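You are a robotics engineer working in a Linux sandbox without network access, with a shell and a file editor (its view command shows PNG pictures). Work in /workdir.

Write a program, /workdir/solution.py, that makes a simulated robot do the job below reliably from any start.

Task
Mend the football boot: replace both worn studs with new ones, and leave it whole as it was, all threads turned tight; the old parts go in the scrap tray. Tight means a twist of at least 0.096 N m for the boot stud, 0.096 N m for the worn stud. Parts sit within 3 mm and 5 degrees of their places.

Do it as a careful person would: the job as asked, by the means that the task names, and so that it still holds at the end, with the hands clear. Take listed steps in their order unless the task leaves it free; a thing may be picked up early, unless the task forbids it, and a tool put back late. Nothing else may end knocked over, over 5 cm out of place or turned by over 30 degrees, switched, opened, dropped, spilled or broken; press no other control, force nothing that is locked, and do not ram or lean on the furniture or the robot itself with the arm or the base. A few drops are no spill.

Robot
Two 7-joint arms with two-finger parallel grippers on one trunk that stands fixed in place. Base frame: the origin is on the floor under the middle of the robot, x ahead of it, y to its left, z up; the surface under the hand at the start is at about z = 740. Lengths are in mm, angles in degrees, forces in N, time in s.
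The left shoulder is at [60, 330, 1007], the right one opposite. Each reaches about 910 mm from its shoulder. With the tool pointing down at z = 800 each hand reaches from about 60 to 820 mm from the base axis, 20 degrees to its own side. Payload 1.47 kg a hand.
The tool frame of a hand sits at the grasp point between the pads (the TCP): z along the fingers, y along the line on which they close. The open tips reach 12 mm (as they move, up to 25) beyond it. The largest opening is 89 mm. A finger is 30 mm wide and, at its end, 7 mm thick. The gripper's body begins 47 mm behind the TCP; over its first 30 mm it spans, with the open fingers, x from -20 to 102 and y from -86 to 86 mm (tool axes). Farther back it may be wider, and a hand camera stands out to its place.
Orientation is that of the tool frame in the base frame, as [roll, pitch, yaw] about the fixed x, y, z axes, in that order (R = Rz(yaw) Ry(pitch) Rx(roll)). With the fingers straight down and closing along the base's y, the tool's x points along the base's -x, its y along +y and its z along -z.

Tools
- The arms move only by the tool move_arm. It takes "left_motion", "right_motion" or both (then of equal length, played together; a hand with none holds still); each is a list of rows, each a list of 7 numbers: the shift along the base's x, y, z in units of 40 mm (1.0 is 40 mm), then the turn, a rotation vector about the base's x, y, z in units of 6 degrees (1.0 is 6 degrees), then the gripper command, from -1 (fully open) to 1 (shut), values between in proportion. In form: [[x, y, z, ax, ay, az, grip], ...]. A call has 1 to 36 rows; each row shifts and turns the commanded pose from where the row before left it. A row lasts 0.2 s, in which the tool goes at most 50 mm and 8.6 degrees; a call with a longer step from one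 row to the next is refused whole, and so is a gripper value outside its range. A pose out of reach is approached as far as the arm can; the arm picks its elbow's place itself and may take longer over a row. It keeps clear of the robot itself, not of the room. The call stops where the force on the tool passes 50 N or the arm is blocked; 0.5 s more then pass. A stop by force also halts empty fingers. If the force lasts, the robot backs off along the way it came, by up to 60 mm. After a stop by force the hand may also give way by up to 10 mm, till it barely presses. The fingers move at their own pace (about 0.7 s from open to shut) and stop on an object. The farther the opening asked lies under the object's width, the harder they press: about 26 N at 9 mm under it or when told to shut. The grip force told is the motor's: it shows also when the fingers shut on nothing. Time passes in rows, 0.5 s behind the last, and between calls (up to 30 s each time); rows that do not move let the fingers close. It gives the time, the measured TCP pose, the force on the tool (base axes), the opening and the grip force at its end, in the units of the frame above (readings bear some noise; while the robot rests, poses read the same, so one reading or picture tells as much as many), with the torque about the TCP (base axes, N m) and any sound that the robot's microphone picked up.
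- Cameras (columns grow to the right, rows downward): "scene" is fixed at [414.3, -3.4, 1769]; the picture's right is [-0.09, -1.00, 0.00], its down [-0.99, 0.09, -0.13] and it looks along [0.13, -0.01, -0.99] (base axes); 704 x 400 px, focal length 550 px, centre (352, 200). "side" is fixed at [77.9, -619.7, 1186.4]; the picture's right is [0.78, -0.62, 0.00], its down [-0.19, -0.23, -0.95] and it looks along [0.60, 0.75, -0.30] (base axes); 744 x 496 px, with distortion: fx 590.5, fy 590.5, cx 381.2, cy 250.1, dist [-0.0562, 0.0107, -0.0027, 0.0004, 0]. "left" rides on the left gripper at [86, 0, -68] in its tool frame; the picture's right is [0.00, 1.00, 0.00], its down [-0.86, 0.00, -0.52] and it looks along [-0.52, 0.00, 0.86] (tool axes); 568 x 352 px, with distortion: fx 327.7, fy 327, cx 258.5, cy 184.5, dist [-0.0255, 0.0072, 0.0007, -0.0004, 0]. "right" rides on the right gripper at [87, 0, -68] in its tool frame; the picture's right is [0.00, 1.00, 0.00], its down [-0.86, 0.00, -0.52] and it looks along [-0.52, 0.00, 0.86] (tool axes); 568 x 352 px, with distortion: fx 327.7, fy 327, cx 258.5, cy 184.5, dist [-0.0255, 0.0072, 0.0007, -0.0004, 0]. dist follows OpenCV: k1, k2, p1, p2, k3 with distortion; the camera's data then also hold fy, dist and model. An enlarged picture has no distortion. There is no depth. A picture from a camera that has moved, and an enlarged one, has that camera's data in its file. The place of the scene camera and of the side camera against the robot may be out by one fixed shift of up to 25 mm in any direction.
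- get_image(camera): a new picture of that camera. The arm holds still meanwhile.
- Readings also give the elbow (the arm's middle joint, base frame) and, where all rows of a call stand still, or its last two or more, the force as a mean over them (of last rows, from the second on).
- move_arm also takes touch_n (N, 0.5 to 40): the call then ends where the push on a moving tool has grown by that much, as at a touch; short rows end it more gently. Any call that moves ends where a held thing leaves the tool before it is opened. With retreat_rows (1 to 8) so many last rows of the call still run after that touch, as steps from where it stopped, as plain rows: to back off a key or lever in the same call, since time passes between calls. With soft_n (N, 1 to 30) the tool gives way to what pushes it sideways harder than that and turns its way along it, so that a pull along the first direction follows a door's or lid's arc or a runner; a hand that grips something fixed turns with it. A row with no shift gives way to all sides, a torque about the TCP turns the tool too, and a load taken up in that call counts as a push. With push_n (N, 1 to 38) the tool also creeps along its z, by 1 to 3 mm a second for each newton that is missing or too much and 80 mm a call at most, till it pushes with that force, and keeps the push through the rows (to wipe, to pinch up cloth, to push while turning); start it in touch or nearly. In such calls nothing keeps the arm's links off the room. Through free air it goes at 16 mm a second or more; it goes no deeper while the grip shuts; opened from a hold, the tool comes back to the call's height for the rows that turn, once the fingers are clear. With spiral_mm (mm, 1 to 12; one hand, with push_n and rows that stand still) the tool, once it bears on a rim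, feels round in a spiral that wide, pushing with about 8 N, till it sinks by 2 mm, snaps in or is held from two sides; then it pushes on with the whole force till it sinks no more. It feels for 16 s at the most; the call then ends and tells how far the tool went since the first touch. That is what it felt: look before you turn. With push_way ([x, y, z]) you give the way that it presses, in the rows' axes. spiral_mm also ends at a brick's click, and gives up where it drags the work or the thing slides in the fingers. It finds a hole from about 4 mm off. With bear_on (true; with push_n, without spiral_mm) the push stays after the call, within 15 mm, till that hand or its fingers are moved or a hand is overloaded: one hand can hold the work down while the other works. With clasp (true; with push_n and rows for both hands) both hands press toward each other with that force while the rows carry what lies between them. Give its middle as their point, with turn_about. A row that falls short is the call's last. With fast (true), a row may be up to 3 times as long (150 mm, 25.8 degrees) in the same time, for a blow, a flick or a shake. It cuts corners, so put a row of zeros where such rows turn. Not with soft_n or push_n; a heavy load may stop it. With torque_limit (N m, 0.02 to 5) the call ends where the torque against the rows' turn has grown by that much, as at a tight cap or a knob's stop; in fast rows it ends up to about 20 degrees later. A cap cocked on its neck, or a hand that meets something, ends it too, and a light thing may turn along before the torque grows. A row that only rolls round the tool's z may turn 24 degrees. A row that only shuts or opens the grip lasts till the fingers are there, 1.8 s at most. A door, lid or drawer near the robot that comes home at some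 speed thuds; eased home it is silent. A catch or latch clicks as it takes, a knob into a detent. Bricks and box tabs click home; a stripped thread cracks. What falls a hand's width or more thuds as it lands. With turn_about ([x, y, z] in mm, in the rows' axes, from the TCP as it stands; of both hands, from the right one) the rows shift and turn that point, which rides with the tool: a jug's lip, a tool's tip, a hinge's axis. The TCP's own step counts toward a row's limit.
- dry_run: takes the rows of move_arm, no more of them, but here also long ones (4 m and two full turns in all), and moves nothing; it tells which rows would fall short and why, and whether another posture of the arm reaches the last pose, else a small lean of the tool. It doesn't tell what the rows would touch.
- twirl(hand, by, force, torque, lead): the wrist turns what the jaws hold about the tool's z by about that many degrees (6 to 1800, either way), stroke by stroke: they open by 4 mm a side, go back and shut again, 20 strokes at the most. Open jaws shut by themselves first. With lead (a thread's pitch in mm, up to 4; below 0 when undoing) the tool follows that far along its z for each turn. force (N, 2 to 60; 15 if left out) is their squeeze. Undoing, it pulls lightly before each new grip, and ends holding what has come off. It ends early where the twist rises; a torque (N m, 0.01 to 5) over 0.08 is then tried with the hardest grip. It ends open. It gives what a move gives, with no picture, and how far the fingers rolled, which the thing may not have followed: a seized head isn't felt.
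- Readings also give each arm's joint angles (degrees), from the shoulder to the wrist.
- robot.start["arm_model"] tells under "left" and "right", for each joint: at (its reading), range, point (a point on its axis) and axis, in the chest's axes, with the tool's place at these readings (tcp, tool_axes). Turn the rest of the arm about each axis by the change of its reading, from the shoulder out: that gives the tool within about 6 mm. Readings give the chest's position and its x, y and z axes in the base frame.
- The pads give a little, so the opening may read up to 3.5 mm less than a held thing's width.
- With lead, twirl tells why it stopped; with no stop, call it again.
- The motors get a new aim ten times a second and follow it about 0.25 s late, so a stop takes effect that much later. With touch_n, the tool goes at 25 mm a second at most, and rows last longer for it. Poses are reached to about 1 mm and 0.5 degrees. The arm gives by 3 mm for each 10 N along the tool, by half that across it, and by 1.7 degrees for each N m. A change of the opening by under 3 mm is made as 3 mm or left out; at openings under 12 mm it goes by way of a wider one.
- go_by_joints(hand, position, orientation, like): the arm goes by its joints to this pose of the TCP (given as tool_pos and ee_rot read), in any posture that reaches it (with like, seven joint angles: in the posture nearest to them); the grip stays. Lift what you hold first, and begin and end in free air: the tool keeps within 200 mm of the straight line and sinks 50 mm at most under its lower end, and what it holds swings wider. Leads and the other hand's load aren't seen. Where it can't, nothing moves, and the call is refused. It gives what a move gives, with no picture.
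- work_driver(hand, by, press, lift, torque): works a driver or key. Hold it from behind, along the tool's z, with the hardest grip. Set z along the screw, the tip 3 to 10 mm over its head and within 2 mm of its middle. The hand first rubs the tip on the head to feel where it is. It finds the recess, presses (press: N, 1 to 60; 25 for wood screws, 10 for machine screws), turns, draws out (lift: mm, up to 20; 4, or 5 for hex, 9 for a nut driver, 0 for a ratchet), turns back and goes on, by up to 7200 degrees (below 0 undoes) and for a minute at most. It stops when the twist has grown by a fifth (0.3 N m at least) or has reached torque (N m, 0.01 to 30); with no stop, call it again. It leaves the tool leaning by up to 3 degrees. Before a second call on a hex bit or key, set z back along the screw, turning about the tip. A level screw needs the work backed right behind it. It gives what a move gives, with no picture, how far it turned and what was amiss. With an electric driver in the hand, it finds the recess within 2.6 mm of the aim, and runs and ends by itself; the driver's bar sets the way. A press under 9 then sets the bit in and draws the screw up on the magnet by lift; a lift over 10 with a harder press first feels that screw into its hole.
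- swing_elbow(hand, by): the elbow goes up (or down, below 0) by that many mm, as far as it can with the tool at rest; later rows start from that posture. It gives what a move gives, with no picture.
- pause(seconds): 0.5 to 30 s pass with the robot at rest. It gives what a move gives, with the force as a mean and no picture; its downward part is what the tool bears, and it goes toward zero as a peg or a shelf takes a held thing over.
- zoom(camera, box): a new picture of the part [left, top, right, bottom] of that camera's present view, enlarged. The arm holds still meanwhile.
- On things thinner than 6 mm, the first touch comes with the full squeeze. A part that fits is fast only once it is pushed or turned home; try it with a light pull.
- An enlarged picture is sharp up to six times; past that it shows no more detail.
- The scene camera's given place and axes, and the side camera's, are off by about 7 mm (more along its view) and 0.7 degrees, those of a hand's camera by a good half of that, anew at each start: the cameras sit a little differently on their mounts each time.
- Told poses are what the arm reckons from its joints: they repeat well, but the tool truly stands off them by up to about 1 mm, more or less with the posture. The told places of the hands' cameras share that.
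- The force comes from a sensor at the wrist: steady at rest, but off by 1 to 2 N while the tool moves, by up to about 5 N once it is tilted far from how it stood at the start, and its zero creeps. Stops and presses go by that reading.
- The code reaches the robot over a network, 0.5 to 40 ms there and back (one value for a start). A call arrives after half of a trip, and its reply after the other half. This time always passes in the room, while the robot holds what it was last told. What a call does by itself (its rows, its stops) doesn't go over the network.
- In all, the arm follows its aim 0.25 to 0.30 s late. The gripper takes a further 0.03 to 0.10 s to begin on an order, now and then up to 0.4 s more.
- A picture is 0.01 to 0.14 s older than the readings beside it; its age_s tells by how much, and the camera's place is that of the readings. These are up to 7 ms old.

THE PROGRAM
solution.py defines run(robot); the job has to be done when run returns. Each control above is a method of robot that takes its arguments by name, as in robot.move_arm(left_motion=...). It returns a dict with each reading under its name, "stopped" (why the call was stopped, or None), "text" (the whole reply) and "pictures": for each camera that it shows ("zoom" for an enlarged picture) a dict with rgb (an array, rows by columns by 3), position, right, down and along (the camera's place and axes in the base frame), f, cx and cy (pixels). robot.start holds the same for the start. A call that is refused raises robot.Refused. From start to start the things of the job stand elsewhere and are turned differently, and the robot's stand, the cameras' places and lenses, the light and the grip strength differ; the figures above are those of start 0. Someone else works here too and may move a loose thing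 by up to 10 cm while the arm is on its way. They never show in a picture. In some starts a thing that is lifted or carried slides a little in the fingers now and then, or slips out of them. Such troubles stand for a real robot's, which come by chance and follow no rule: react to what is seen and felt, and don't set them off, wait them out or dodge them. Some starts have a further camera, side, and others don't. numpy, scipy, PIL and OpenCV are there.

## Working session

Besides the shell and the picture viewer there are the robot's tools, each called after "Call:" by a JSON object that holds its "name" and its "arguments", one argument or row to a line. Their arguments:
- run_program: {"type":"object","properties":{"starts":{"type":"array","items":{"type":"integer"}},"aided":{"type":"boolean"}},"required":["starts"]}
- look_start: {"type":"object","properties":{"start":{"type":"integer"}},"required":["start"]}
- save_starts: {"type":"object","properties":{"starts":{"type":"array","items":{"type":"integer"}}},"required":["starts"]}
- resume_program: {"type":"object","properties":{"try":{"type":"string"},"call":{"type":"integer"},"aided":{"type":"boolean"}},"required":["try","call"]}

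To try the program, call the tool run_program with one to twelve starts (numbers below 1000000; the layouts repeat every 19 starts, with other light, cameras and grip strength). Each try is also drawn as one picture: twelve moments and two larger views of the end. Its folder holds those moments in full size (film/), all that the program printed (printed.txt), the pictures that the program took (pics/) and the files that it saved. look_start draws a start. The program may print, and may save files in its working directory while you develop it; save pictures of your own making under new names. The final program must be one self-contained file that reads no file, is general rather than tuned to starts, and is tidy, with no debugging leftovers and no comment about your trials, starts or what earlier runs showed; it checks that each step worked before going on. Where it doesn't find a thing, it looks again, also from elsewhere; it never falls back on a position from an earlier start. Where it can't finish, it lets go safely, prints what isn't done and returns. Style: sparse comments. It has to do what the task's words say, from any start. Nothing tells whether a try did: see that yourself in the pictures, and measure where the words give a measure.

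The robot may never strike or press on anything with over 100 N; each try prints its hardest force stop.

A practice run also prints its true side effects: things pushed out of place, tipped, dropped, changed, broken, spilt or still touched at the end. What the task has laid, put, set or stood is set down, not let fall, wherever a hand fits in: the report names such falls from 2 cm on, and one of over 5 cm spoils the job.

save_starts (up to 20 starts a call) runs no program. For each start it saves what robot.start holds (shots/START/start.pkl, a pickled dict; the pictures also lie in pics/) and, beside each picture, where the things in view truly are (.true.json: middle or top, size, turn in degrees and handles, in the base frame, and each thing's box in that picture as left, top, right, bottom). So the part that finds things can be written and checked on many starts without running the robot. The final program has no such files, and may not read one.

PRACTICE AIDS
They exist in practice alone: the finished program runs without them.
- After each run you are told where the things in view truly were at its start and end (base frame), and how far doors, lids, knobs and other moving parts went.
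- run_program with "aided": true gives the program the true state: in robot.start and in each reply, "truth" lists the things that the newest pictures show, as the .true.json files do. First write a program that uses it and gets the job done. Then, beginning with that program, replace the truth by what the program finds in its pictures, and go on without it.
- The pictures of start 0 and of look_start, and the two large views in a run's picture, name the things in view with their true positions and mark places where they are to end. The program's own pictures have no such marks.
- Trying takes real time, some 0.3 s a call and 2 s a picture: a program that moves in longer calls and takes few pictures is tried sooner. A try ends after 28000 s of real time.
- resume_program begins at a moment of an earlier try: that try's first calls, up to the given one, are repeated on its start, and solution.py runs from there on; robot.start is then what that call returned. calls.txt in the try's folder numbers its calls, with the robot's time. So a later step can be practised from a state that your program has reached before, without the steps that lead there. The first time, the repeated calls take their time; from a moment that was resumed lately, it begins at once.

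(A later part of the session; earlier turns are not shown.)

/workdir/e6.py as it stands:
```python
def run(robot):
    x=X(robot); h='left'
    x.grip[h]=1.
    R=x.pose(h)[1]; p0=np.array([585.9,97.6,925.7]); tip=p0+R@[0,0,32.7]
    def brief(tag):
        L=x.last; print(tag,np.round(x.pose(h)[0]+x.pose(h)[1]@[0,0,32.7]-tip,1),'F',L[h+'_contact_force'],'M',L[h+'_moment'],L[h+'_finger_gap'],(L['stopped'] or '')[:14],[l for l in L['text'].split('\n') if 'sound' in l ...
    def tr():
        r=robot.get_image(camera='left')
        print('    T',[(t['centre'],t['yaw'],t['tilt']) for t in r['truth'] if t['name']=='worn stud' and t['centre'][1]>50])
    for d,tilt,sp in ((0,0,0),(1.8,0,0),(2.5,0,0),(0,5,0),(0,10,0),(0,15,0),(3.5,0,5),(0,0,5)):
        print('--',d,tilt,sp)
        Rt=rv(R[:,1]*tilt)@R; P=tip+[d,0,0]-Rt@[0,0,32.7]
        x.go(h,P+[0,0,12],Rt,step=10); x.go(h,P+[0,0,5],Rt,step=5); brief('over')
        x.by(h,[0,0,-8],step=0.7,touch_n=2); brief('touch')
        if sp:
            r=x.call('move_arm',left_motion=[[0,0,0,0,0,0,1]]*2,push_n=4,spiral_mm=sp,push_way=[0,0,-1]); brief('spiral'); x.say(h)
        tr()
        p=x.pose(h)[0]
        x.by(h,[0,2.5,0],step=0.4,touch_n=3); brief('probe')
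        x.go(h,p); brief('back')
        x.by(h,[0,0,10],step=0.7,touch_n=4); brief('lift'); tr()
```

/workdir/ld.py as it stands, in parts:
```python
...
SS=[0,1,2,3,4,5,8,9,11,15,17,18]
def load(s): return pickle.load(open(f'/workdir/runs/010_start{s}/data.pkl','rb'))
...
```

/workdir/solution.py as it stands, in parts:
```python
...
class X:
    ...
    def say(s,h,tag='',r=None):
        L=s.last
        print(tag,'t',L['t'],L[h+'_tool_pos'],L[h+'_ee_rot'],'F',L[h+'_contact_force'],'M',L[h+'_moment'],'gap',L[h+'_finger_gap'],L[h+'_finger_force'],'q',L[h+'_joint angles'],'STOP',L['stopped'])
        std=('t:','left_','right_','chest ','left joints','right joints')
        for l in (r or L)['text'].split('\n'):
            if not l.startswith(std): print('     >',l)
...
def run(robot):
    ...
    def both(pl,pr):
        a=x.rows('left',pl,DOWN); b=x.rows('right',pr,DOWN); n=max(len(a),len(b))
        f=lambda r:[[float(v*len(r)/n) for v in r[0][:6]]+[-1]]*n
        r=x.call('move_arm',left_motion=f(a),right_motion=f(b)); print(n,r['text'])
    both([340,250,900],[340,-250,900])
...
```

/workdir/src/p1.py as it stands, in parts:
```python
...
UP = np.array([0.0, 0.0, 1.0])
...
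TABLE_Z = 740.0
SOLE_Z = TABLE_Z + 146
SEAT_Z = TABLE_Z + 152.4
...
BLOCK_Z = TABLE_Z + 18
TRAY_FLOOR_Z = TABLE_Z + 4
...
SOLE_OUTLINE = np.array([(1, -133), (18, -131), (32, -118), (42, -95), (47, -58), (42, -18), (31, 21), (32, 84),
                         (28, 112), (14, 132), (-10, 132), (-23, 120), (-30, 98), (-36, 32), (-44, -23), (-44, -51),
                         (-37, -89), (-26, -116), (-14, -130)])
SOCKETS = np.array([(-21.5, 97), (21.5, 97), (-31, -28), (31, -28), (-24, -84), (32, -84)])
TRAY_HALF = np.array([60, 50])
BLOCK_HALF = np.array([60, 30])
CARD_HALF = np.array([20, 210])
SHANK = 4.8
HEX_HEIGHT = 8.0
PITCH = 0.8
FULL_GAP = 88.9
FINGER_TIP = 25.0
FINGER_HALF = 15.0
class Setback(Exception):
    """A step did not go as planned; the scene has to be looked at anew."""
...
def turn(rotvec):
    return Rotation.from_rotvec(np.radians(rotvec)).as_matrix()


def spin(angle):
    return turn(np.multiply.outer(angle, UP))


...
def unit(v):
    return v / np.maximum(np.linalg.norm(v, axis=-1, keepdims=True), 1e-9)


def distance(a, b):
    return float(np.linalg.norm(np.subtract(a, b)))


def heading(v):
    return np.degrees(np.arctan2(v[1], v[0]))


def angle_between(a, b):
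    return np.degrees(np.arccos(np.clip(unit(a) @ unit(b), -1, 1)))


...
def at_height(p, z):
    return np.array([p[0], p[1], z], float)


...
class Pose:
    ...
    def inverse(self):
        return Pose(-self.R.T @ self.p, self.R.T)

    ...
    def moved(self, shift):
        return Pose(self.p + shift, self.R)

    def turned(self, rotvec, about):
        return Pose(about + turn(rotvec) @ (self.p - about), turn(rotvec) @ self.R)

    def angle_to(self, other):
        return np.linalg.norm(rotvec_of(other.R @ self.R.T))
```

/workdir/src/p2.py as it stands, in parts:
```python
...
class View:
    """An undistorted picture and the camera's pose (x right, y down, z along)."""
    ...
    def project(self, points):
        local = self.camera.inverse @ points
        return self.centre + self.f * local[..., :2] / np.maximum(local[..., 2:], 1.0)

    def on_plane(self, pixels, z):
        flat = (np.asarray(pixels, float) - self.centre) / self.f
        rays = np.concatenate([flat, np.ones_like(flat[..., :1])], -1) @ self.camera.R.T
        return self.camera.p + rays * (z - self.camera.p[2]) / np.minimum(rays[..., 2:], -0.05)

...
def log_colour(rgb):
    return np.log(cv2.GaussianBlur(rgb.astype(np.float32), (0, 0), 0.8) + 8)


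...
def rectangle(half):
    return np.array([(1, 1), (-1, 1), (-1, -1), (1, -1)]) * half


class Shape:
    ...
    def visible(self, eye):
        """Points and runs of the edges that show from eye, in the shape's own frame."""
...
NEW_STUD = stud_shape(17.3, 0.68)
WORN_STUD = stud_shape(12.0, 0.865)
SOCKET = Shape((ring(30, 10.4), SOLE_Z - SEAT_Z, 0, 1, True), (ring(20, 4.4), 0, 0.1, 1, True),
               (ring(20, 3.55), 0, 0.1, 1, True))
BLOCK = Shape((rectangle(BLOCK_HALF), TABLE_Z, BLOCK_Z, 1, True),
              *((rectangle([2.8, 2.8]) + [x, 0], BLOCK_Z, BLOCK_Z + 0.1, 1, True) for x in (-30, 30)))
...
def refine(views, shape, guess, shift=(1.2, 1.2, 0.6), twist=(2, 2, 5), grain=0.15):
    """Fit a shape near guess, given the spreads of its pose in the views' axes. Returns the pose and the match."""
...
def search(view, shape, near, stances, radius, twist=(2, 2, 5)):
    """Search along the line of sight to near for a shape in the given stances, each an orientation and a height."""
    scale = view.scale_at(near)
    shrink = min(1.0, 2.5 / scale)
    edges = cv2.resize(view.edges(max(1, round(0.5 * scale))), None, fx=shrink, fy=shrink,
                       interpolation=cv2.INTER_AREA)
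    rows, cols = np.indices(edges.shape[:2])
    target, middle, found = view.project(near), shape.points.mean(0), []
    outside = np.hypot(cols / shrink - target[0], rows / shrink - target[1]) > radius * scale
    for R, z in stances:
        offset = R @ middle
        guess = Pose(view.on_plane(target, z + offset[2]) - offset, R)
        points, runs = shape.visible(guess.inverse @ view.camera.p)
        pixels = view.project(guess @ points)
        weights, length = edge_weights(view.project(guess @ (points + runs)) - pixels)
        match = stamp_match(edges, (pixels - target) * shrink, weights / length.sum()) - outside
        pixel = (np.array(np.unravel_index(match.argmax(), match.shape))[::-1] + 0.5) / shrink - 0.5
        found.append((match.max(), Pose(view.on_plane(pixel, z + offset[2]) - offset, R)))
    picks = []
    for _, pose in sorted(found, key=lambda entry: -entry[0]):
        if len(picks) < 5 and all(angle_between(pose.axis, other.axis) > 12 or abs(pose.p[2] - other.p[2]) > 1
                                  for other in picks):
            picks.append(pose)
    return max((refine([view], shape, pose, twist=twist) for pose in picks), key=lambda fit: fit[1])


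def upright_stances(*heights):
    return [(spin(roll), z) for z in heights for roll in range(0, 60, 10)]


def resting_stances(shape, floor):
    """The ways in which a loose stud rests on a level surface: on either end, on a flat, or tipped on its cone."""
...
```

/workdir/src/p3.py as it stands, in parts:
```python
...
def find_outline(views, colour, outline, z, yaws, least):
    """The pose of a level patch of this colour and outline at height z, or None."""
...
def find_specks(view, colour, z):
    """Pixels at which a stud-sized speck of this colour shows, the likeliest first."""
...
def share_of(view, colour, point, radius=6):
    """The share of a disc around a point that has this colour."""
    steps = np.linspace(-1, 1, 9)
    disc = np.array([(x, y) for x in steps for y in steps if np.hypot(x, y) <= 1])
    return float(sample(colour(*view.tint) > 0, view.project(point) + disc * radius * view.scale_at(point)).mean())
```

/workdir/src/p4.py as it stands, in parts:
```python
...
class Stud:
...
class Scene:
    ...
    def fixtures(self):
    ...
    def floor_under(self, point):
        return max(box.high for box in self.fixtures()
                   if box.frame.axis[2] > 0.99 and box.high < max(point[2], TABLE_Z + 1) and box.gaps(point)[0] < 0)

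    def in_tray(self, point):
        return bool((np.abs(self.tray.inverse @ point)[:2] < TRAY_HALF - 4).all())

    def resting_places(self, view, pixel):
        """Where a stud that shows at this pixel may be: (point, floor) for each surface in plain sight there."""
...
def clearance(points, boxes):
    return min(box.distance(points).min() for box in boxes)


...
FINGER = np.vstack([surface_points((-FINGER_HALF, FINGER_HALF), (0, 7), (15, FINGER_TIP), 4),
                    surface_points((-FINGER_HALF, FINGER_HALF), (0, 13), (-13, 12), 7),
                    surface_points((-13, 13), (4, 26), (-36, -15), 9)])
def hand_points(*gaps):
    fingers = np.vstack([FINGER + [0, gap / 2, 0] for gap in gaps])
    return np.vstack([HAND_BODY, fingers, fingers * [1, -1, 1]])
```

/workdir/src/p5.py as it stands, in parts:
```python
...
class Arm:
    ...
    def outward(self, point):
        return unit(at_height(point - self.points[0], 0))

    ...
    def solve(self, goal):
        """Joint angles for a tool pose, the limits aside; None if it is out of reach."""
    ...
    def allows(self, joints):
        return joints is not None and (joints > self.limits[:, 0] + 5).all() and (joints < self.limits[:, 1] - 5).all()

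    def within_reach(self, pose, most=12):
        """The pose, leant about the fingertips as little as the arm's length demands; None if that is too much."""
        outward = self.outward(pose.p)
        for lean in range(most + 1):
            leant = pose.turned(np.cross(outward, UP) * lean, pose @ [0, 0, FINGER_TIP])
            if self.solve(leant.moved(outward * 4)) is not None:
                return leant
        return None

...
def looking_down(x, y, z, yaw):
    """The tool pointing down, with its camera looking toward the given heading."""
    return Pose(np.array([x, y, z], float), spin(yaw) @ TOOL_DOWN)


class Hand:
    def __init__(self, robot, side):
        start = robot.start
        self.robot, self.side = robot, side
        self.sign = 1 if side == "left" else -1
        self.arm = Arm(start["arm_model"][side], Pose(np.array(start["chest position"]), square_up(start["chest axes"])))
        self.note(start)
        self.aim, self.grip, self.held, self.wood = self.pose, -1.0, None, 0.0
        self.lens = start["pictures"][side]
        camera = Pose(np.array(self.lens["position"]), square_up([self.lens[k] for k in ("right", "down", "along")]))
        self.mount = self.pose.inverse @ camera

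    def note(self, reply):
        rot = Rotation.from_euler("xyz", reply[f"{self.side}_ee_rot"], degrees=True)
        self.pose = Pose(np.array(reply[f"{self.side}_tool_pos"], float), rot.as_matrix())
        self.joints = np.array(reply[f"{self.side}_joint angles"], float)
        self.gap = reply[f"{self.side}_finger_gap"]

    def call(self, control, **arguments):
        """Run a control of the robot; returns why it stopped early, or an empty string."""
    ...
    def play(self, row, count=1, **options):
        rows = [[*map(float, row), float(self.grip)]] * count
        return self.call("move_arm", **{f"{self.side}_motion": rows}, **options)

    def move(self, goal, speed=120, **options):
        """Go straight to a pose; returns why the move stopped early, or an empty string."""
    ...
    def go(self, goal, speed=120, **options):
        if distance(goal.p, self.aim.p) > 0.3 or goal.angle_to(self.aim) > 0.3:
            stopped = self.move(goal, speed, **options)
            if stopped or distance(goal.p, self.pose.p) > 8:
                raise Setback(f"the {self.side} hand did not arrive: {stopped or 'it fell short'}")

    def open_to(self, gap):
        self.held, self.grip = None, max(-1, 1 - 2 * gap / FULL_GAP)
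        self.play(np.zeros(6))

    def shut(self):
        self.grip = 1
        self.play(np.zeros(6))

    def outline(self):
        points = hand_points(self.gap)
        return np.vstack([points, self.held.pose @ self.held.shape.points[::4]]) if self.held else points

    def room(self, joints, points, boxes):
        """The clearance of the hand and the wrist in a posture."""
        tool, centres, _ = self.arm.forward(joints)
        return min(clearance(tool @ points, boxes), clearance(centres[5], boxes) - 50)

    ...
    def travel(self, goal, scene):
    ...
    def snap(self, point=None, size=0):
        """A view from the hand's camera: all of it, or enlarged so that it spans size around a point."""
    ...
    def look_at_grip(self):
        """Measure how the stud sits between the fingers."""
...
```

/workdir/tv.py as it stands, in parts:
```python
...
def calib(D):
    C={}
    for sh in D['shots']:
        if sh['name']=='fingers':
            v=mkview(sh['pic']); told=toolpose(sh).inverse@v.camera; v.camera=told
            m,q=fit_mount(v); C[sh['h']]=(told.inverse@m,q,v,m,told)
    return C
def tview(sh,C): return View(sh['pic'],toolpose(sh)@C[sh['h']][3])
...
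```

```bash
cd /workdir; sed -i 's/leant.moved(outward \* 4)/leant.moved(outward * 6)/' src/p5.py; cat > src/p6.py <<'E'
# ---------------------------------------------------------------- choosing grasps

@dataclass
class Grasp:
    tool: Pose
    gap: float
    cost: float
    fits: bool = False


def is_workable(hand, pose, points, boxes, needed):
    if pose is None or clearance(pose @ points, boxes) < needed:
        return False
    joints = hand.arm.solve(pose)
    return hand.arm.allows(joints) and hand.room(joints, points, boxes) >= needed


def standoff(hand, tool, lift=35):
    return hand.arm.within_reach(tool.moved(-tool.axis * lift))


def socket_lookout(hand, tool):
    """A pose from which the camera sees the socket past the fingertips."""
    return hand.arm.within_reach(tool.moved(UP * 32 - at_height(tool.axis, 0) * 85))


def plan_insertion(hand, scene, grip, socket, spare=0.7):
    """The cost and tool pose for standing a stud, held at grip, on the mouth of a socket; None if there is no way."""
    if (grip.R.T @ [1, 0, 0])[2] < -0.45:
        return None
    mouth = socket + UP * SHANK
    boxes, points = scene.obstacles(without=mouth + UP * 4), hand_points(17, 30)
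    sideways = np.cross(hand.arm.outward(mouth), UP)
    options = []
    for tilt, roll in itertools.product((0, -3, 3, -6, 6), range(0, 360, 15)):
        tool = Pose(mouth, spin(roll)).turned(sideways * tilt, socket) @ grip.inverse
        joints = hand.arm.solve(tool) if tool.axis @ hand.arm.outward(mouth) > -0.5 else None
        if hand.arm.allows(joints):
            change = min(tool.angle_to(hand.pose), 60) / 60
            options.append((0.4 * abs(tilt) + abs(joints[4]) / 60 + abs(joints[6]) / 300 + change, tool))
    for cost, tool in sorted(options, key=lambda option: option[0]):
        if (is_workable(hand, tool, points, boxes, spare) and is_workable(hand, tool.moved(UP * 8), points, boxes, 5)
                and hand.arm.solve(tool.moved(hand.arm.outward(mouth) * 8 + UP * 12)) is not None
                and is_workable(hand, socket_lookout(hand, tool), points, boxes, 8)):
            return cost, tool
    return None


def closing_lines(stud):
    """Ways to close on a stud: the line, the point to close on, the width there and an extra cost."""
    axis = stud.pose.axis
    if abs(axis[2]) > 0.8:
        # The fingers settle on a stud where its corners show.
        return [(unit(at_height(stud.pose.R @ spin(a)[:, 0], 0)), stud.middle, 17, 0) for a in range(0, 360, 60)]
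    across = unit(np.cross(UP, axis))
    return [option for side in (-1, 1) for option in ((across * side, stud.middle, 19.6, 0),
                                                      (np.cross(across, UP) * side, stud.pose @ (UP * 6), 24, 4))]


def grasp_options(hand, stud, floor):
    deepest, least = (4.5, 2) if stud.pose.axis[2] > 0.8 else (7, 3)
    for (closing, centre, width, extra), lean, offset in itertools.product(
            closing_lines(stud), (0, -4, 4, -8, 8, -12, 12, -18, 18, -26, 26, -36, 36, -48, 48),
            (0, -4, 4, -7, 7, -9, 9, -11, 11)):
        down = turn(closing * lean) @ -UP
        R = np.column_stack([np.cross(closing, down), closing, down])
        dip = FINGER_HALF * abs(R[2, 0]) + offset * R[2, 0]
        depth = min(deepest, (centre[2] - floor - 1.4 - dip) / -down[2])
        if depth >= least:
            tool = Pose(centre - R @ [offset, 0, FINGER_TIP - depth], R)
            cost = extra + abs(lean) / 15 + 0.3 * (deepest - depth) + 0.1 * abs(offset)
            cost += min(tool.angle_to(hand.pose), 120) / 120
            yield Grasp(tool, width + 12, cost)
            yield Grasp(tool, width + 6, cost + 1)


def plan_grasp(hand, scene, stud, socket=None):
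    """The best grasp on a stud; if a socket is given, grasps from which it can be set in there are preferred."""
    boxes, best, insertions = scene.obstacles(without=stud.middle), None, {}
    for grasp in sorted(grasp_options(hand, stud, scene.floor_under(stud.middle)), key=lambda option: option.cost):
        if best and grasp.cost > best.cost:
            break
        grip = grasp.tool.inverse @ stud.pose
        points = hand_points(grasp.gap - 6, grasp.gap)
        overhang = -(grip.inverse @ (FINGER * [1, 0, 1]))[:, 2].min()
        may_fit = socket is not None and overhang < 2.4 and abs(grip.axis[1]) < 0.3
        if socket is not None and not may_fit and best and grasp.cost + 10 > best.cost:
            continue
        if not (is_workable(hand, grasp.tool, points, boxes, 0.8)
                and hand.arm.solve(grasp.tool.moved(hand.arm.outward(grasp.tool.p) * 6)) is not None
                and all(is_workable(hand, standoff(hand, grasp.tool, lift), points, boxes, 1.5)
                        for lift in (6, 35, 80, 130))):
            continue
        grasp.cost += 0.6 * max(0, 5 - clearance(grasp.tool.moved(-grasp.tool.axis * 5) @ points, boxes))
        if may_fit:
            key = tuple(np.round(np.r_[grip.p / 2, grip.axis * 20]))
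            if key not in insertions:
                insertions[key] = plan_insertion(hand, scene, grip, socket, spare=2)
            grasp.fits = insertions[key] is not None
        if socket is not None:
            grasp.cost += insertions[key][0] if grasp.fits else 10
        if best is None or grasp.cost < best.cost:
            best = grasp
    return best


def plan_turning_grasp(hand, scene, stud):
    """A grasp along the axis of a stud on the boot, as nearly upright as the arm can make it."""
    boxes, options = scene.obstacles(without=stud.middle), []
    for angle in range(0, 360, 60):
        upright = looking_down(*stud.pose.p + UP * (FINGER_TIP + 2.2), heading(stud.pose.R[:, 0]) + 90 + angle)
        tool = hand.arm.within_reach(upright, 5)
        if tool and all(is_workable(hand, pose, hand_points(30), boxes, 0.3) for pose in (tool, standoff(hand, tool))):
            options.append(Grasp(tool, 29, round(tool.angle_to(upright)) + min(tool.angle_to(hand.pose), 120) / 150))
    return min(options, key=lambda grasp: grasp.cost, default=None)


def plan_set_down(hand, scene, spots, floor):
    """A tool pose that rests the held stud on one of the spots, leaning as it does now."""
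    stud = hand.pose @ hand.held.pose
    lowest = min((hand.pose @ hand.outline())[:, 2].min(), stud.p[2] - 0.1)
    boxes, points, options = scene.obstacles(), hand_points(hand.gap, hand.gap + 12), []
    for (rank, spot), yaw in itertools.product(enumerate(spots), range(0, 360, 20)):
        tool = hand.pose.turned(UP * yaw, stud.p).moved(at_height(spot - stud.p, floor - lowest))
        away = 1 - (spin(yaw) @ stud.axis)[1] * hand.sign
        options.append((rank + 0.8 * away + tool.angle_to(hand.pose) / 360, tool))
    for _, tool in sorted(options, key=lambda option: option[0]):
        if all(is_workable(hand, standoff(hand, tool, lift), points, boxes, 10) for lift in (16, 40, 90, 150)):
            return hand.arm.within_reach(tool)
    return None


E
cat > src/p7.py <<'E'
# ---------------------------------------------------------------- the job

# Places to look from, for the left hand (x, y, z, heading of the view); the right hand's are mirrored.
LOOKOUTS = [(450, 170, 1100, 0), (620, 270, 1000, -90), (580, 170, 1050, 180), (560, 230, 1050, 60),
            (640, 120, 1050, -60)]
PARKED = (470, 290, 1090, 20)
TIGHT = 0.2
GOOD_MATCH = 0.45


class Job:
    def __init__(self, robot):
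        self.hands = self.left, self.right = Hand(robot, "left"), Hand(robot, "right")
        self.scene = Scene()
        self.sockets, self.tight, self.scrapped = [], set(), []

    def visit(self, hand, x, y, z, yaw):
        hand.travel(looking_down(x, y * hand.sign, z, yaw * hand.sign), self.scene)

    def make_way_for(self, hand):
        self.visit(self.left if hand is self.right else self.right, *PARKED)

    def nearest_first(self, point):
        return sorted(self.hands, key=lambda hand: distance(hand.arm.points[0], point))

    # ------------------------------------------------------------ looking

    def calibrate(self, hand):
        """Find how the camera really sits on the hand, from its fingers seen against the bare table."""
        for x, y, yaw in ((385, 180, -90), (400, 100, -90), (450, 200, 180)):
            hand.open_to(FULL_GAP)
            self.visit(hand, x, y, TABLE_Z + 90, yaw)
            view = hand.snap(hand.pose @ [0, 0, 12], 85)
            view.camera = hand.mount
            mount, contrast = fit_mount(view)
            if contrast > 0.45:
                hand.mount = mount
                return hand.open_to(30)
        raise Setback(f"the {hand.side} camera does not see its fingers")

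    def survey(self):
        """Locate the boot, the tray, the block and the card."""
        views, scene = [], self.scene
        for lookout in LOOKOUTS:
            for hand in self.hands:
                self.visit(hand, *lookout)
                view = hand.snap()
                if not np.any(hand.wood):
                    hand.wood = view.wood = np.median(log_colour(view.rgb[:120]).reshape(-1, 3), 0)
                views.append(view)
                if len(views) > 2:
                    self.visit(hand, *PARKED)
            boot = find_outline(views, green, SOLE_OUTLINE, SOLE_Z, range(0, 360, 6), 1.0)
            tray = find_tray(views)
            if boot and tray:
                break
        else:
            raise Setback("the boot or the scrap tray is not to be seen")
        scene.boot, scene.tray, scene.loose = boot, tray, []
        scene.card = find_outline(views, paper, rectangle(CARD_HALF), TABLE_Z, range(-30, 31, 6), 0.3)
        scene.block = find_outline(views, orange, rectangle(BLOCK_HALF + 3), TABLE_Z + 9, range(0, 180, 6), 0.3)
        if scene.block:
            view = self.nearest_first(scene.block.p)[0].snap(at_height(scene.block.p, BLOCK_Z), 160)
            scene.block = refine([view], BLOCK, scene.block, (3, 3, 0.1), (0.05, 0.05, 1.5), grain=0.6)[0]

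    def find_worn_sockets(self):
        for lookout in LOOKOUTS:
            self.visit(self.left, *lookout)
            view = self.left.snap(at_height(self.scene.boot.p, SOLE_Z), 220)
            shares = [share_of(view, brown, self.scene.socket(k) + UP * 8, 5) for k in range(len(SOCKETS))]
            order = np.argsort(shares)
            if shares[order[-2]] > max(0.3, 2 * shares[order[-3]]):
                self.sockets = sorted(order[-2:], key=lambda k: -self.scene.socket(k)[0])
                return
        raise Setback("two worn studs are not to be seen")

    def look_at_socket(self, hand, k):
        """The stud that stands in a socket, or None."""
        socket = self.scene.socket(k)
        view = hand.snap(socket + UP * 8, 60)
        shape = WORN_STUD if share_of(view, brown, socket + UP * 9, 9) > 0.3 else NEW_STUD
        pose, match = search(view, shape, socket + UP * 8, upright_stances(SEAT_Z, SEAT_Z + 2.4, SEAT_Z + SHANK), 12)
        return Stud(shape, pose) if match > GOOD_MATCH else None

    def inspect_sockets(self):
        for k in range(len(SOCKETS)):
            seated = Stud(NEW_STUD, Pose(self.scene.socket(k), np.eye(3)))
            pending = k in self.sockets and k not in self.tight
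            hand = self.nearest_first(self.scene.socket(k))[0]
            self.scene.fitted[k] = self.look_at_socket(hand, k) if pending else seated

    def identify(self, hand, shape, places, radius=12):
        """The stud that lies at one of the (point, floor) places, all on one line of sight; or None."""
        view = hand.snap(places[0][0], 60)
        fits = [search(view, shape, point, resting_stances(shape, floor), radius) for point, floor in places]
        pose, match = max(fits, key=lambda fit: fit[1])
        stud = Stud(shape, pose)
        is_brown = share_of(view, brown, stud.middle) > 0.5 and share_of(view, silver, stud.middle, 9) < 0.05
        return stud if match > GOOD_MATCH and is_brown == (shape is WORN_STUD) else None

    def find_loose(self, shape, wanted):
        """Loose studs of a kind, looked for from one place after another until enough are seen."""
        hands = self.hands if shape is WORN_STUD else self.hands[::-1]
        for (turn_no, lookout), hand in itertools.product(enumerate(LOOKOUTS), hands):
            if turn_no:
                self.make_way_for(hand)
            self.visit(hand, *lookout)
            view, tried = hand.snap(), 0
            for pixel in find_specks(view, brown if shape is WORN_STUD else silver, TABLE_Z + 9):
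                places = [(point, floor) for point, floor in self.scene.resting_places(view, pixel)
                          if distance(point[:2], self.scene.boot.p[:2]) < 480 and not self.is_scrapped(point)]
                if places and tried < 6:
                    tried += 1
                    stud = self.identify(hand, shape, places)
                    if stud and all(distance(stud.middle, other.middle) > 12 for other in self.scene.loose):
                        self.scene.loose.append(stud)
                found = [stud for stud in self.scene.loose if stud.shape is shape]
                if len(found) >= wanted:
                    return found
            if turn_no and found:
                return found
        raise Setback(f"a {'worn' if shape is WORN_STUD else 'new'} stud is not to be found")

    def is_scrapped(self, point):
        return self.scene.in_tray(point) and any(distance((self.scene.tray @ spot)[:2], point[:2]) < 20
                                                 for spot in self.scrapped)

    # ------------------------------------------------------------ handling

    def approach(self, hand, stud, plan, look):
        """Put the open fingers around a stud, looking at it again from just above. Returns the stud and grasp."""
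        self.make_way_for(hand)
        seen = False
        for _ in range(5):
            grasp = plan(stud)
            if grasp is None:
                raise Setback("there is no room to grasp the stud")
            above = standoff(hand, grasp.tool)
            hand.open_to(grasp.gap)
            if seen and distance(above.p, hand.pose.p) < 12 and above.angle_to(hand.pose) < 12:
                hand.go(standoff(hand, grasp.tool, 22), 40)
                stopped = hand.move(grasp.tool, 20, touch_n=6)
                if stopped and distance(hand.pose.p, grasp.tool.p) > 2.5:
                    hand.move(above, 60)
                    raise Setback("the fingers met something on the way down")
                return stud, grasp
            hand.travel(above, self.scene)
            again = look(stud)
            if again is None:
                raise Setback("the stud is no longer where it was")
            stud.pose, seen = again.pose, True
        raise Setback("the stud looks different from every side")

    def close_on(self, hand, stud):
        hand.shut()
        if not 13 < hand.gap < 26:
            raise Setback(f"the fingers closed to {hand.gap:.0f} mm, not on a stud")
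        grip = hand.pose.inverse @ stud.pose
        hand.held = Stud(stud.shape, grip.moved([0, -(grip @ (UP * HEX_HEIGHT / 2))[1], 0]))
        self.scene.loose = [other for other in self.scene.loose if other is not stud]
        self.scene.fitted = {k: None if other is stud else other for k, other in self.scene.fitted.items()}

    def lift(self, hand):
        if hand.move(hand.pose.moved(UP * 10), 15, touch_n=14):
            raise Setback("the stud does not come up")
        hand.go(standoff(hand, hand.pose, 25), 60)
        hand.look_at_grip()

    def pick_loose(self, hand, stud, socket=None):
        def look(stud):
            view = View(hand.lens, hand.pose @ hand.mount)
            floors = {self.scene.floor_under(stud.middle + [x, y, 20]) for x in (-12, 12) for y in (-12, 12)}
            floors.add(self.scene.floor_under(stud.middle))
            again = self.identify(hand, stud.shape, [(view.on_plane(view.project(stud.middle), floor + 9), floor)
                                                     for floor in floors], 20)
            return again

        stud, grasp = self.approach(hand, stud, lambda stud: plan_grasp(hand, self.scene, stud, socket), look)
        self.close_on(hand, stud)
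        self.lift(hand)

    def set_down(self, hand, tool):
        hand.travel(standoff(hand, tool, 30), self.scene)
        hand.look_at_grip()
        hand.go(tool.moved(UP * 10), 40, touch_n=6)
        if not hand.move(tool.moved(UP * -8), 10, touch_n=4):
            raise Setback("the stud found nothing to rest on")
        stud = Stud(hand.held.shape, hand.pose @ hand.held.pose)
        self.release(hand)
        return stud

    def release(self, hand):
        hand.open_to(hand.gap + 13)
        hand.go(hand.arm.within_reach(hand.pose.moved(UP * 30)), 50)

    def put_on_table(self, hand):
        """Lay the held stud on bare table where both hands can get at it."""
        spots = [np.array([x, y * hand.sign, TABLE_Z]) for x in (450, 410, 490) for y in (60, 0, 120, -60, 180)]
        obstacles = self.scene.obstacles()[1:]
        tool = plan_set_down(hand, self.scene, [s for s in spots if clearance(s + UP * 10, obstacles) > 60], TABLE_Z)
        if tool is None:
            raise Setback("there is no free place on the table")
        self.set_down(hand, tool)

    def tray_pose(self, hand):
        spots = [np.array([x, 0, TRAY_FLOOR_Z]) for x in (-22, 22, 0)]
        free = [self.scene.tray @ s for s in spots if all(distance(s[:2], taken[:2]) > 25 for taken in self.scrapped)]
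        return plan_set_down(hand, self.scene, free, TRAY_FLOOR_Z)

    def scrap(self, hand):
        """Set the held stud down in the tray, or else where the other hand can take it over."""
        for _ in range(4):
            tool = self.tray_pose(hand)
            if tool is None:
                return self.put_on_table(hand)
            hand.travel(standoff(hand, tool, 110), self.scene)
            tray = find_tray([hand.snap()])
            if tray and distance(tray.p, self.scene.tray.p) < 10:
                stud = self.set_down(hand, tool)
                self.scrapped.append(self.scene.tray.inverse @ stud.middle)
                return None
            if tray is None:
                self.visit(hand, *LOOKOUTS[0])
                tray = find_tray([hand.snap()])
            self.scene.tray = tray or self.scene.tray
        raise Setback("the tray is not where it was")

    def find_mouth(self, hand, k):
        socket = self.scene.socket(k)
        pose, match = search(hand.snap(socket, 70), SOCKET, socket, [(np.eye(3), SEAT_Z)], 20, (0.1, 0.1, 0.1))
        if match < GOOD_MATCH:
            raise Setback("the empty socket is not where it was")
        return pose.p

    def insert(self, hand, k):
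        """Stand the held stud in the mouth of a socket and let go of it."""
        socket, seen = self.scene.socket(k), False
        for _ in range(6):
            plan = plan_insertion(hand, self.scene, hand.held.pose, socket)
            if plan is None:
                return self.put_on_table(hand)
            tool = plan[1]
            lookout = socket_lookout(hand, tool)
            if seen and distance(lookout.p, hand.pose.p) < 35 and lookout.angle_to(hand.pose) < 16:
                hand.go(tool.moved(UP * 12), 50)
                hand.move(tool.moved(UP * -4), 8, touch_n=3)
                felt = hand.play(np.zeros(6), 2, push_n=4, spiral_mm=4, push_way=[0, 0, -1])
                if "held from two sides" in felt:
                    return self.release(hand)
                hand.go(hand.pose.moved(UP * 12), 30)
            hand.travel(lookout, self.scene)
            hand.look_at_grip()
            socket, seen = self.find_mouth(hand, k), True
        raise Setback("the stud does not find its socket")

    def reach_for_turning(self, k):
        stud = self.scene.fitted[k]
        plans = [(plan_turning_grasp(hand, self.scene, stud), hand) for hand in self.hands]
        plans = [(max(int(grasp.cost), 2), hand) for grasp, hand in plans if grasp]
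        if not plans:
            raise Setback("neither hand reaches the stud from above")
        hand = min(plans, key=lambda plan: plan[0])[1]
        self.approach(hand, stud, lambda stud: plan_turning_grasp(hand, self.scene, stud),
                      lambda _: self.look_at_socket(hand, k))
        return hand, stud

    def twirl(self, hand, direction, **options):
        """Turn until the twirl reports an end, but no farther than the thread is long."""
        start = hand.pose.p[2]
        for _ in range(6):
            stopped = hand.call("twirl", hand=hand.side, by=direction * 1080, lead=direction * PITCH, **options)
            if stopped or abs(hand.pose.p[2] - start) > SHANK + 1:
                break
        hand.grip = 1 - 2 * hand.gap / FULL_GAP
        return stopped

    def unscrew(self, k):
        hand, stud = self.reach_for_turning(k)
        grip = hand.pose.inverse @ stud.pose
        stopped = self.twirl(hand, -1)
        if "come off" not in stopped:
            raise Setback(f"the stud did not come off: {stopped}")
        stud.pose = hand.pose @ grip
        self.close_on(hand, stud)
        self.lift(hand)
        return hand

    def tighten(self, k):
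        hand, _ = self.reach_for_turning(k)
        stopped = self.twirl(hand, 1, torque=TIGHT)
        hand.open_to(32)
        hand.go(standoff(hand, hand.pose), 60)
        if "torque asked for" not in stopped:
            raise Setback(f"the stud did not come tight: {stopped}")
        stud = self.scene.fitted[k] = self.look_at_socket(hand, k)
        if stud is None:
            raise Setback("the tightened stud is not to be seen")
        if stud.pose.p[2] > SEAT_Z + 2.5:
            return self.insert(self.unscrew(k), k)
        self.tight.add(k)

    def move_over(self, source, target):
        """Take a stud that stands loose in one socket to another."""
        stud, socket = self.scene.fitted[source], self.scene.socket(target)
        plans = [(plan_grasp(hand, self.scene, stud, socket), hand) for hand in self.hands]
        plans = [(grasp.cost, hand) for grasp, hand in plans if grasp and grasp.fits]
        if not plans:
            raise Setback("neither hand reaches both sockets")
        hand = min(plans, key=lambda plan: plan[0])[1]
        self.approach(hand, stud, lambda stud: plan_grasp(hand, self.scene, stud, socket),
                      lambda _: self.look_at_socket(hand, source))
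        self.close_on(hand, stud)
        self.lift(hand)
        self.insert(hand, target)

    def fetch_new(self, empty):
        options = []
        for stud, (rank, k) in itertools.product(self.find_loose(NEW_STUD, len(empty)), enumerate(empty)):
            for hand in self.hands:
                grasp = plan_grasp(hand, self.scene, stud, self.scene.socket(k))
                if grasp:
                    options.append((grasp.cost + 3 * rank, hand, stud, k))
        if not options:
            raise Setback("neither hand can grasp a new stud")
        _, hand, stud, k = min(options, key=lambda option: option[0])
        self.pick_loose(hand, stud, self.scene.socket(k))
        self.insert(hand, k)

    def fetch_worn(self):
        stud = self.find_loose(WORN_STUD, 1)[0]
        if self.scene.in_tray(stud.middle):
            return self.scrapped.append(self.scene.tray.inverse @ stud.middle)
        for hand in self.nearest_first(self.scene.tray.p):
            if plan_grasp(hand, self.scene, stud):
                self.pick_loose(hand, stud)
                return self.scrap(hand)
        raise Setback("neither hand can grasp the worn stud")

    # ------------------------------------------------------------ the order of work

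    def next_step(self):
        """Do the next thing that the scene calls for."""
        fitted = self.scene.fitted
        worn = [k for k in self.sockets if fitted[k] and fitted[k].shape is WORN_STUD]
        empty = [k for k in self.sockets if not fitted[k]]
        slack = [k for k in self.sockets if fitted[k] and k not in self.tight]
        if len(worn) + len(self.scrapped) < len(self.sockets):
            self.fetch_worn()
        elif worn:
            self.scrap(self.unscrew(worn[-1]))
        elif slack and self.sockets[0] in empty:
            self.move_over(slack[0], self.sockets[0])
        elif slack:
            self.tighten(slack[0])
        else:
            self.fetch_new(empty)

    def let_go(self):
        """Empty both hands without dropping anything."""
        for hand in self.hands:
            if hand.held and clearance(hand.pose @ hand.held.middle, self.scene.fixtures()) > 16:
                self.put_on_table(hand)
            elif hand.grip > 0.45:
                hand.open_to(max(hand.gap, 17) + 12)

    def left_to_do(self):
        return 2 - len(self.scrapped), 2 - len(self.tight)

    def work(self):
        self.survey()
        for hand in self.hands:
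            self.calibrate(hand)
        self.survey()
        self.find_worn_sockets()
        setbacks = 0
        while any(self.left_to_do()) and setbacks < 12:
            try:
                self.let_go()
                self.survey()
                self.inspect_sockets()
                self.next_step()
            except Setback as setback:
                print(f"Setback: {setback}")
                setbacks += 1


def find_tray(views):
    return find_outline(views, scarlet, rectangle(TRAY_HALF + [6, 3]), TABLE_Z + 17, range(0, 180, 6), 1.0)


def run(robot):
    job = Job(robot)
    try:
        job.work()
        job.let_go()
        for hand in job.hands:
            job.visit(hand, *PARKED)
    except Setback as setback:
        print(f"Stopped: {setback}")
    to_scrap, to_fit = job.left_to_do()
    print(f"Not done: {to_scrap} worn studs to scrap, {to_fit} new studs to fit." if to_scrap or to_fit else
          "Both studs are replaced and tight; the worn ones lie in the tray.")
E
cat > src/dev.py <<'E'


# ======== DEV LOGGING (not in final) ========
import pickle as _pk, time as _time, functools as _ft
_LOG=open('log.txt','w',buffering=1); _N=[0]; _CALLS=[0]; _T=[0.0]; _JOB=[None]
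def _log(*a): print('[%d t%.0f]'%(_CALLS[0],_T[0]),*a,file=_LOG)
def _fp(P): return 'None' if P is None else '(%.1f %.1f %.1f|tilt %.1f hd %.0f x %.0f)'%(*P.p,angle_between(P.axis,UP),heading(P.axis),heading(P.R[:,0]))
class _Proxy:
    def __init__(s,r): s._r=r; s.start=r.start; s.Refused=r.Refused
    def __getattr__(s,n):
        f=getattr(s._r,n)
        def g(**k):
            _CALLS[0]+=1
            try: r=f(**k)
            except s.Refused as e: _log('REFUSED',n,k,e); raise
            if 't' in r:
                _T[0]=r['t']; h=k.get('hand') or ('left' if 'left_motion' in k else 'right')
                hand=[x for x in _JOB[0].hands if x.side==h][0]
                extra=[l for l in r['text'].split('\n') if not l.startswith(('t:','left_','right_','chest ','left joints','right joints','stopped','stops so'))]
                o={a:b for a,b in k.items() if a not in('hand','left_motion','right_motion','position','orientation','like','push_way')}
                dq=np.round(np.array(r[h+'_joint angles'])-k['like']).astype(int).tolist() if 'like' in k else ''
                _log('   ',n[:5],h[0],r[h+'_tool_pos'],'e',np.round(r[h+'_tool_pos']-hand.aim.p,1).tolist(),'g',r[h+'_finger_gap'],'F',r[h+'_contact_force'],'q',np.round(r[h+'_joint angles']).astype(int).tolist(),dq,o or '',r['stopped'] or '',' / '.join(extra))
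            return r
        return g
def _trace(cls,names):
    for n in names:
        def mk(f,n=n):
            @_ft.wraps(f)
            def g(self,*a,**k):
                _log('>',n,*[x.side if isinstance(x,Hand) else _fp(x.pose) if isinstance(x,Stud) else x for x in a if isinstance(x,(Hand,Stud,int,np.integer))])
                try: return f(self,*a,**k)
                except Setback as e: _log('! SETBACK in',n,e); raise
            return g
        setattr(cls,n,mk(getattr(cls,n)))
_trace(Job,'calibrate find_loose pick_loose set_down put_on_table scrap insert unscrew tighten move_over fetch_new fetch_worn next_step'.split())
def _save(view,shape,pose,tag,match):
    im=view.rgb.copy(); pts,_=shape.visible(pose.inverse@view.camera.p)
    for u in view.project(pose@pts): cv2.circle(im,tuple((u*16).astype(int).tolist()),14,(255,0,255),-1,cv2.LINE_AA,4)
    _N[0]+=1; name='o%03d_%s'%(_N[0],tag); cv2.putText(im,'%.2f'%match,(5,340),0,.7,(255,255,0),2); cv2.imwrite(name+'.jpg',im[...,::-1]); return name
_search=search
def search(view,shape,near,stances,*a):
    pose,m=_search(view,shape,near,stances,*a); tag='new' if shape is NEW_STUD else 'worn' if shape is WORN_STUD else 'socket'
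    name=_save(view,shape,pose,tag,m); _log('  search',name,_fp(pose),'m %.2f'%m,'near',np.round(near,1).tolist())
    _pk.dump((cv2.imencode('.png',view.rgb)[1],view.camera.p,view.camera.R,view.f,view.centre,view.wood,near,stances,a,pose.p,pose.R),open(name+'.pkl','wb'))
    return pose,m
_snap=Hand.snap
def _snap2(self,*a): self._last=_snap(self,*a); return self._last
Hand.snap=_snap2
_lag=Hand.look_at_grip
def _lag2(self):
    before=self.held.pose; r=_lag(self); v=self._last
    m=refine([v],self.held.shape,self.held.pose,(.01,)*3,(.01,)*3)[1]; name=_save(v,self.held.shape,self.held.pose,'grip',m)
    _log('  grip',name,_fp(before),'->',_fp(self.held.pose),'m %.2f'%m)
    _pk.dump((cv2.imencode('.png',v.rgb)[1],v.camera.p,v.camera.R,v.f,v.centre,v.wood,before.p,before.R,self.gap,self.held.shape is WORN_STUD),open(name+'.pkl','wb')); return r
Hand.look_at_grip=_lag2
_fm=fit_mount
def fit_mount(view):
    m,q=_fm(view); _log('  mount',m.p.round(1),'q %.2f'%q); return m,q
_sv=Job.survey
def _sv2(self):
    _sv(self); s=self.scene; _log('= survey',*['%s %s'%(n,p and '%.0f %.0f %.0f'%(*p.p[:2],heading(p.R[:,0]))) for n,p in (('boot',s.boot),('tray',s.tray),('block',s.block),('card',s.card))])
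Job.survey=_sv2
_pg=plan_grasp
def plan_grasp(hand,scene,stud,socket=None):
    t=_time.time(); g=_pg(hand,scene,stud,socket)
    _log('  plan',hand.side,None if g is None else '%s gap %.0f cost %.1f fits %s grip %s'%(_fp(g.tool),g.gap,g.cost,g.fits,_fp(g.tool.inverse@stud.pose)),'%.1fs'%(_time.time()-t)); return g
_init=Job.__init__
def _init2(self,robot): _JOB[0]=self; _init(self,robot)
Job.__init__=_init2
_run=run
def run(robot):
    t=_time.time()
    try: _run(_Proxy(robot))
    finally: _log('real %.0f cpu %.0f'%(_time.time()-t,_time.process_time()))
E
cat > build.sh <<'E'
#!/bin/sh
cd /workdir; cat src/p1.py src/p2.py src/p2b.py src/p3.py src/p4.py src/p5.py src/p6.py src/p7.py > final.py
if [ "$1" = final ]; then cp final.py solution.py; else cat final.py src/dev.py $1 > solution.py; fi
python -m pyflakes final.py 2>/dev/null; python -c "import ast;ast.parse(open('solution.py').read())"; wc -l final.py
E
chmod +x build.sh; ./build.sh
cat > t7.py <<'E'
import pickle,json,glob,time,sys
exec(open('final.py').read())
from ld import load,SS
from tv import tview,calib
class R: start=pickle.load(open('shots/0/start.pkl','rb'))
H=[Hand(R,h) for h in('left','right')]
def fp(P): return '(%.0f %.0f %.0f tilt %.0f hd %.0f x %.0f)'%(*P.p,angle_between(P.axis,UP),heading(P.axis),heading(P.R[:,0]))
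for s in SS:
    D=load(s); C=calib(D); T={t['name']:t for t in D['truth']}
    P=lambda t:Pose(at_height(t.get('centre',t.get('top')),0),spin(t['yaw']+90))
    sc=Scene(P(T['football boot']),P(T['scrap tray']),P(T['stud block']))
    sc.fitted={k:None if k in(0,3) else Stud(NEW_STUD,Pose(sc.socket(k),np.eye(3))) for k in range(6)}
    for sh in [x for x in D['shots'] if x['name']=='loose'][::2]:
        v=tview(sh,C); v=View(sh['pic'],Pose(v.camera.p,v.camera.R)); c=np.array(sh['P'])
        ps,m=search(v,NEW_STUD,c,resting_stances(NEW_STUD,758 if c[2]>760 else 740),12); sc.loose.append(Stud(NEW_STUD,ps))
    for st in sc.loose:
        print(s,fp(st.pose))
        for k in (3,0):
            t=time.time(); g=plan_grasp(H[1],sc,st,sc.socket(k))
            print('     ',k,g and '%s gap %.0f cost %.1f fits %s grip %s'%(fp(g.tool),g.gap,g.cost,g.fits,fp(g.tool.inverse@st.pose)),'%.1fs'%(time.time()-t))
E
python t7.py
```

```text
1282 final.py
0 (648 -276 751 tilt 106 hd -83 x 98)
      3 (649 -284 768 tilt 180 hd 0 x 97) gap 32 cost 11.2 fits False grip (8 0 17 tilt 74 hd -180 x -1) 0.2s
      0 (649 -284 768 tilt 180 hd 0 x 97) gap 32 cost 11.2 fits False grip (8 0 17 tilt 74 hd -180 x -1) 0.3s
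0 (639 -173 749 tilt 90 hd 87 x 45)
      3 (639 -172 770 tilt 162 hd 87 x -93) gap 32 cost 13.2 fits False grip (8 0 20 tilt 72 hd 180 x -1) 0.9s
      0 (639 -172 770 tilt 162 hd 87 x -93) gap 32 cost 13.2 fits False grip (8 0 20 tilt 72 hd 180 x -1) 0.8s
1 (707 -250 750 tilt 106 hd 43 x -137)
      3 (716 -242 769 tilt 172 hd 43 x -137) gap 32 cost 12.0 fits False grip (15 0 16 tilt 66 hd 180 x 0) 1.1s
      0 (716 -242 769 tilt 172 hd 43 x -137) gap 32 cost 12.0 fits False grip (15 0 16 tilt 66 hd 180 x 0) 1.1s
1 (585 -291 749 tilt 90 hd 151 x -163)
      3 (572 -284 767 tilt 180 hd 0 x 151) gap 32 cost 11.3 fits False grip (-15 0 18 tilt 90 hd -0 x -46) 3.8s
      0 (572 -284 767 tilt 180 hd 0 x 151) gap 32 cost 2.5 fits True grip (-15 0 18 tilt 90 hd -0 x -46) 2.1s
2 (573 -235 758 tilt 1 hd -172 x 5)
      3 (573 -235 784 tilt 180 hd 0 x 155) gap 29 cost 1.2 fits True grip (-0 0 26 tilt 179 hd -32 x 150) 0.9s
      0 (573 -235 784 tilt 180 hd 0 x 155) gap 29 cost 1.1 fits True grip (-0 0 26 tilt 179 hd -32 x 150) 1.2s
2 (685 -189 751 tilt 106 hd -39 x 142)
      3 (695 -197 767 tilt 180 hd 0 x -39) gap 32 cost 11.9 fits False grip (-13 0 17 tilt 74 hd -0 x 180) 0.6s
      0 (695 -197 767 tilt 180 hd 0 x -39) gap 32 cost 11.9 fits False grip (-13 0 17 tilt 74 hd -0 x 180) 0.6s
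3 (628 -230 758 tilt 2 hd -161 x 0)
      3 (628 -230 784 tilt 180 hd 0 x -150) gap 29 cost 1.8 fits True grip (-0 -0 26 tilt 178 hd 12 x -150) 11.6s
      0 (632 -228 784 tilt 180 hd 0 x -150) gap 29 cost 3.4 fits True grip (4 -0 26 tilt 178 hd 12 x -150) 42.5s
3 (729 -196 745 tilt 1 hd 179 x 47)
      3 (735 -195 769 tilt 180 hd 0 x 17) gap 29 cost 2.2 fits True grip (-7 0 24 tilt 179 hd -162 x -30) 7.3s
      0 (733 -195 770 tilt 172 hd 17 x 17) gap 29 cost 3.4 fits True grip (-7 0 24 tilt 173 hd -3 x -30) 16.5s
4 (586 -300 745 tilt 1 hd -161 x 27)
      3 None 4.3s
      0 None 4.3s
4 (630 -201 751 tilt 106 hd 96 x -86)
      3 (629 -195 768 tilt 176 hd 96 x -84) gap 32 cost 11.5 fits False grip (8 0 17 tilt 70 hd 180 x 1) 0.3s
      0 (629 -195 768 tilt 176 hd 96 x -84) gap 32 cost 11.5 fits False grip (8 0 17 tilt 70 hd 180 x 1) 0.3s
5 (597 -192 751 tilt 106 hd -91 x 90)
      3 (597 -194 770 tilt 154 hd 89 x -91) gap 32 cost 13.6 fits False grip (7 0 19 tilt 100 hd -0 x 1) 1.0s
      0 (597 -194 770 tilt 154 hd 89 x -91) gap 32 cost 13.6 fits False grip (7 0 19 tilt 100 hd -0 x 1) 1.0s
5 (737 -299 750 tilt 106 hd 8 x -172)
      3 (741 -298 767 tilt 180 hd 0 x 8) gap 32 cost 11.3 fits False grip (-4 0 17 tilt 74 hd 0 x 180) 0.2s
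      0 (741 -298 767 tilt 180 hd 0 x 8) gap 32 cost 11.3 fits False grip (-4 0 17 tilt 74 hd 0 x 180) 0.2s
8 (601 -144 745 tilt 1 hd -161 x 32)
      3 None 4.1s
      0 None 4.2s
8 (526 -166 751 tilt 106 hd -179 x 1)
      3 (522 -166 768 tilt 180 hd 0 x -179) gap 32 cost 10.0 fits False grip (-4 0 17 tilt 74 hd 0 x -179) 0.7s
      0 (507 -166 769 tilt 168 hd 1 x -179) gap 32 cost 4.6 fits True grip (-15 0 22 tilt 86 hd 0 x -177) 0.6s
9 (614 -280 751 tilt 105 hd -115 x 65)
      3 (609 -290 767 tilt 180 hd 0 x -115) gap 32 cost 11.2 fits False grip (-11 -0 17 tilt 75 hd 0 x 180) 0.3s
      0 (609 -290 767 tilt 180 hd 0 x -115) gap 32 cost 11.2 fits False grip (-11 -0 17 tilt 75 hd 0 x 180) 0.2s
9 (486 -196 748 tilt 91 hd 35 x -95)
      3 (489 -193 766 tilt 180 hd 0 x -145) gap 32 cost 10.3 fits False grip (4 0 18 tilt 89 hd 180 x -50) 0.7s
      0 (489 -193 766 tilt 180 hd 0 x -145) gap 32 cost 10.3 fits False grip (4 0 18 tilt 89 hd 180 x -50) 0.8s
11 (728 -234 751 tilt 106 hd 105 x -72)
      3 (725 -222 769 tilt 172 hd 105 x -75) gap 32 cost 12.5 fits False grip (15 0 16 tilt 66 hd -180 x -2) 0.8s
      0 (725 -222 769 tilt 172 hd 105 x -75) gap 32 cost 12.5 fits False grip (15 0 16 tilt 66 hd -180 x -2) 0.8s
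11 (686 -278 758 tilt 1 hd 149 x 50)
      3 (686 -278 784 tilt 180 hd 0 x -160) gap 29 cost 1.2 fits True grip (-0 -0 26 tilt 179 hd 50 x 150) 1.1s
      0 (686 -278 784 tilt 180 hd 0 x -160) gap 29 cost 1.2 fits True grip (-0 -0 26 tilt 179 hd 50 x 150) 1.4s
15 (538 -230 749 tilt 89 hd -58 x -76)
      3 (546 -242 767 tilt 180 hd 0 x 122) gap 32 cost 11.7 fits False grip (15 -0 18 tilt 91 hd -180 x -163) 4.4s
      0 (546 -242 767 tilt 180 hd 0 x -58) gap 32 cost 3.6 fits True grip (-15 0 18 tilt 91 hd 0 x 17) 2.7s
15 (675 -227 748 tilt 89 hd -57 x -66)
      3 (677 -231 767 tilt 180 hd 0 x 123) gap 32 cost 10.5 fits False grip (4 -0 18 tilt 91 hd 180 x -171) 3.6s
      0 (682 -238 767 tilt 180 hd 0 x -57) gap 32 cost 3.3 fits True grip (-13 0 18 tilt 91 hd -0 x 9) 2.3s
17 (576 -264 758 tilt 2 hd 176 x 14)
      3 (576 -264 784 tilt 180 hd 0 x 164) gap 29 cost 1.2 fits True grip (-0 0 26 tilt 178 hd -12 x 150) 1.2s
      0 (576 -264 784 tilt 180 hd 0 x 164) gap 29 cost 1.2 fits True grip (-0 0 26 tilt 178 hd -12 x 150) 1.8s
17 (565 -186 748 tilt 90 hd -6 x 155)
      3 (570 -187 770 tilt 154 hd -6 x 174) gap 32 cost 13.4 fits False grip (15 0 17 tilt 64 hd -180 x 0) 1.1s
      0 (570 -187 770 tilt 154 hd -6 x 174) gap 32 cost 13.4 fits False grip (15 0 17 tilt 64 hd -180 x 0) 1.1s
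18 (584 -367 751 tilt 106 hd -110 x 69)
      3 (581 -375 768 tilt 180 hd 0 x -110) gap 32 cost 11.0 fits False grip (-8 -0 17 tilt 74 hd -0 x -179) 0.4s
      0 (581 -375 768 tilt 180 hd 0 x -110) gap 32 cost 11.0 fits False grip (-8 -0 17 tilt 74 hd -0 x -179) 0.4s
18 (637 -286 750 tilt 105 hd 80 x -98)
      3 (637 -282 769 tilt 168 hd 80 x -100) gap 32 cost 12.2 fits False grip (8 0 17 tilt 63 hd 180 x -1) 0.5s
      0 (637 -282 769 tilt 168 hd 80 x -100) gap 32 cost 12.2 fits False grip (8 0 17 tilt 63 hd 180 x -1) 0.6s
```

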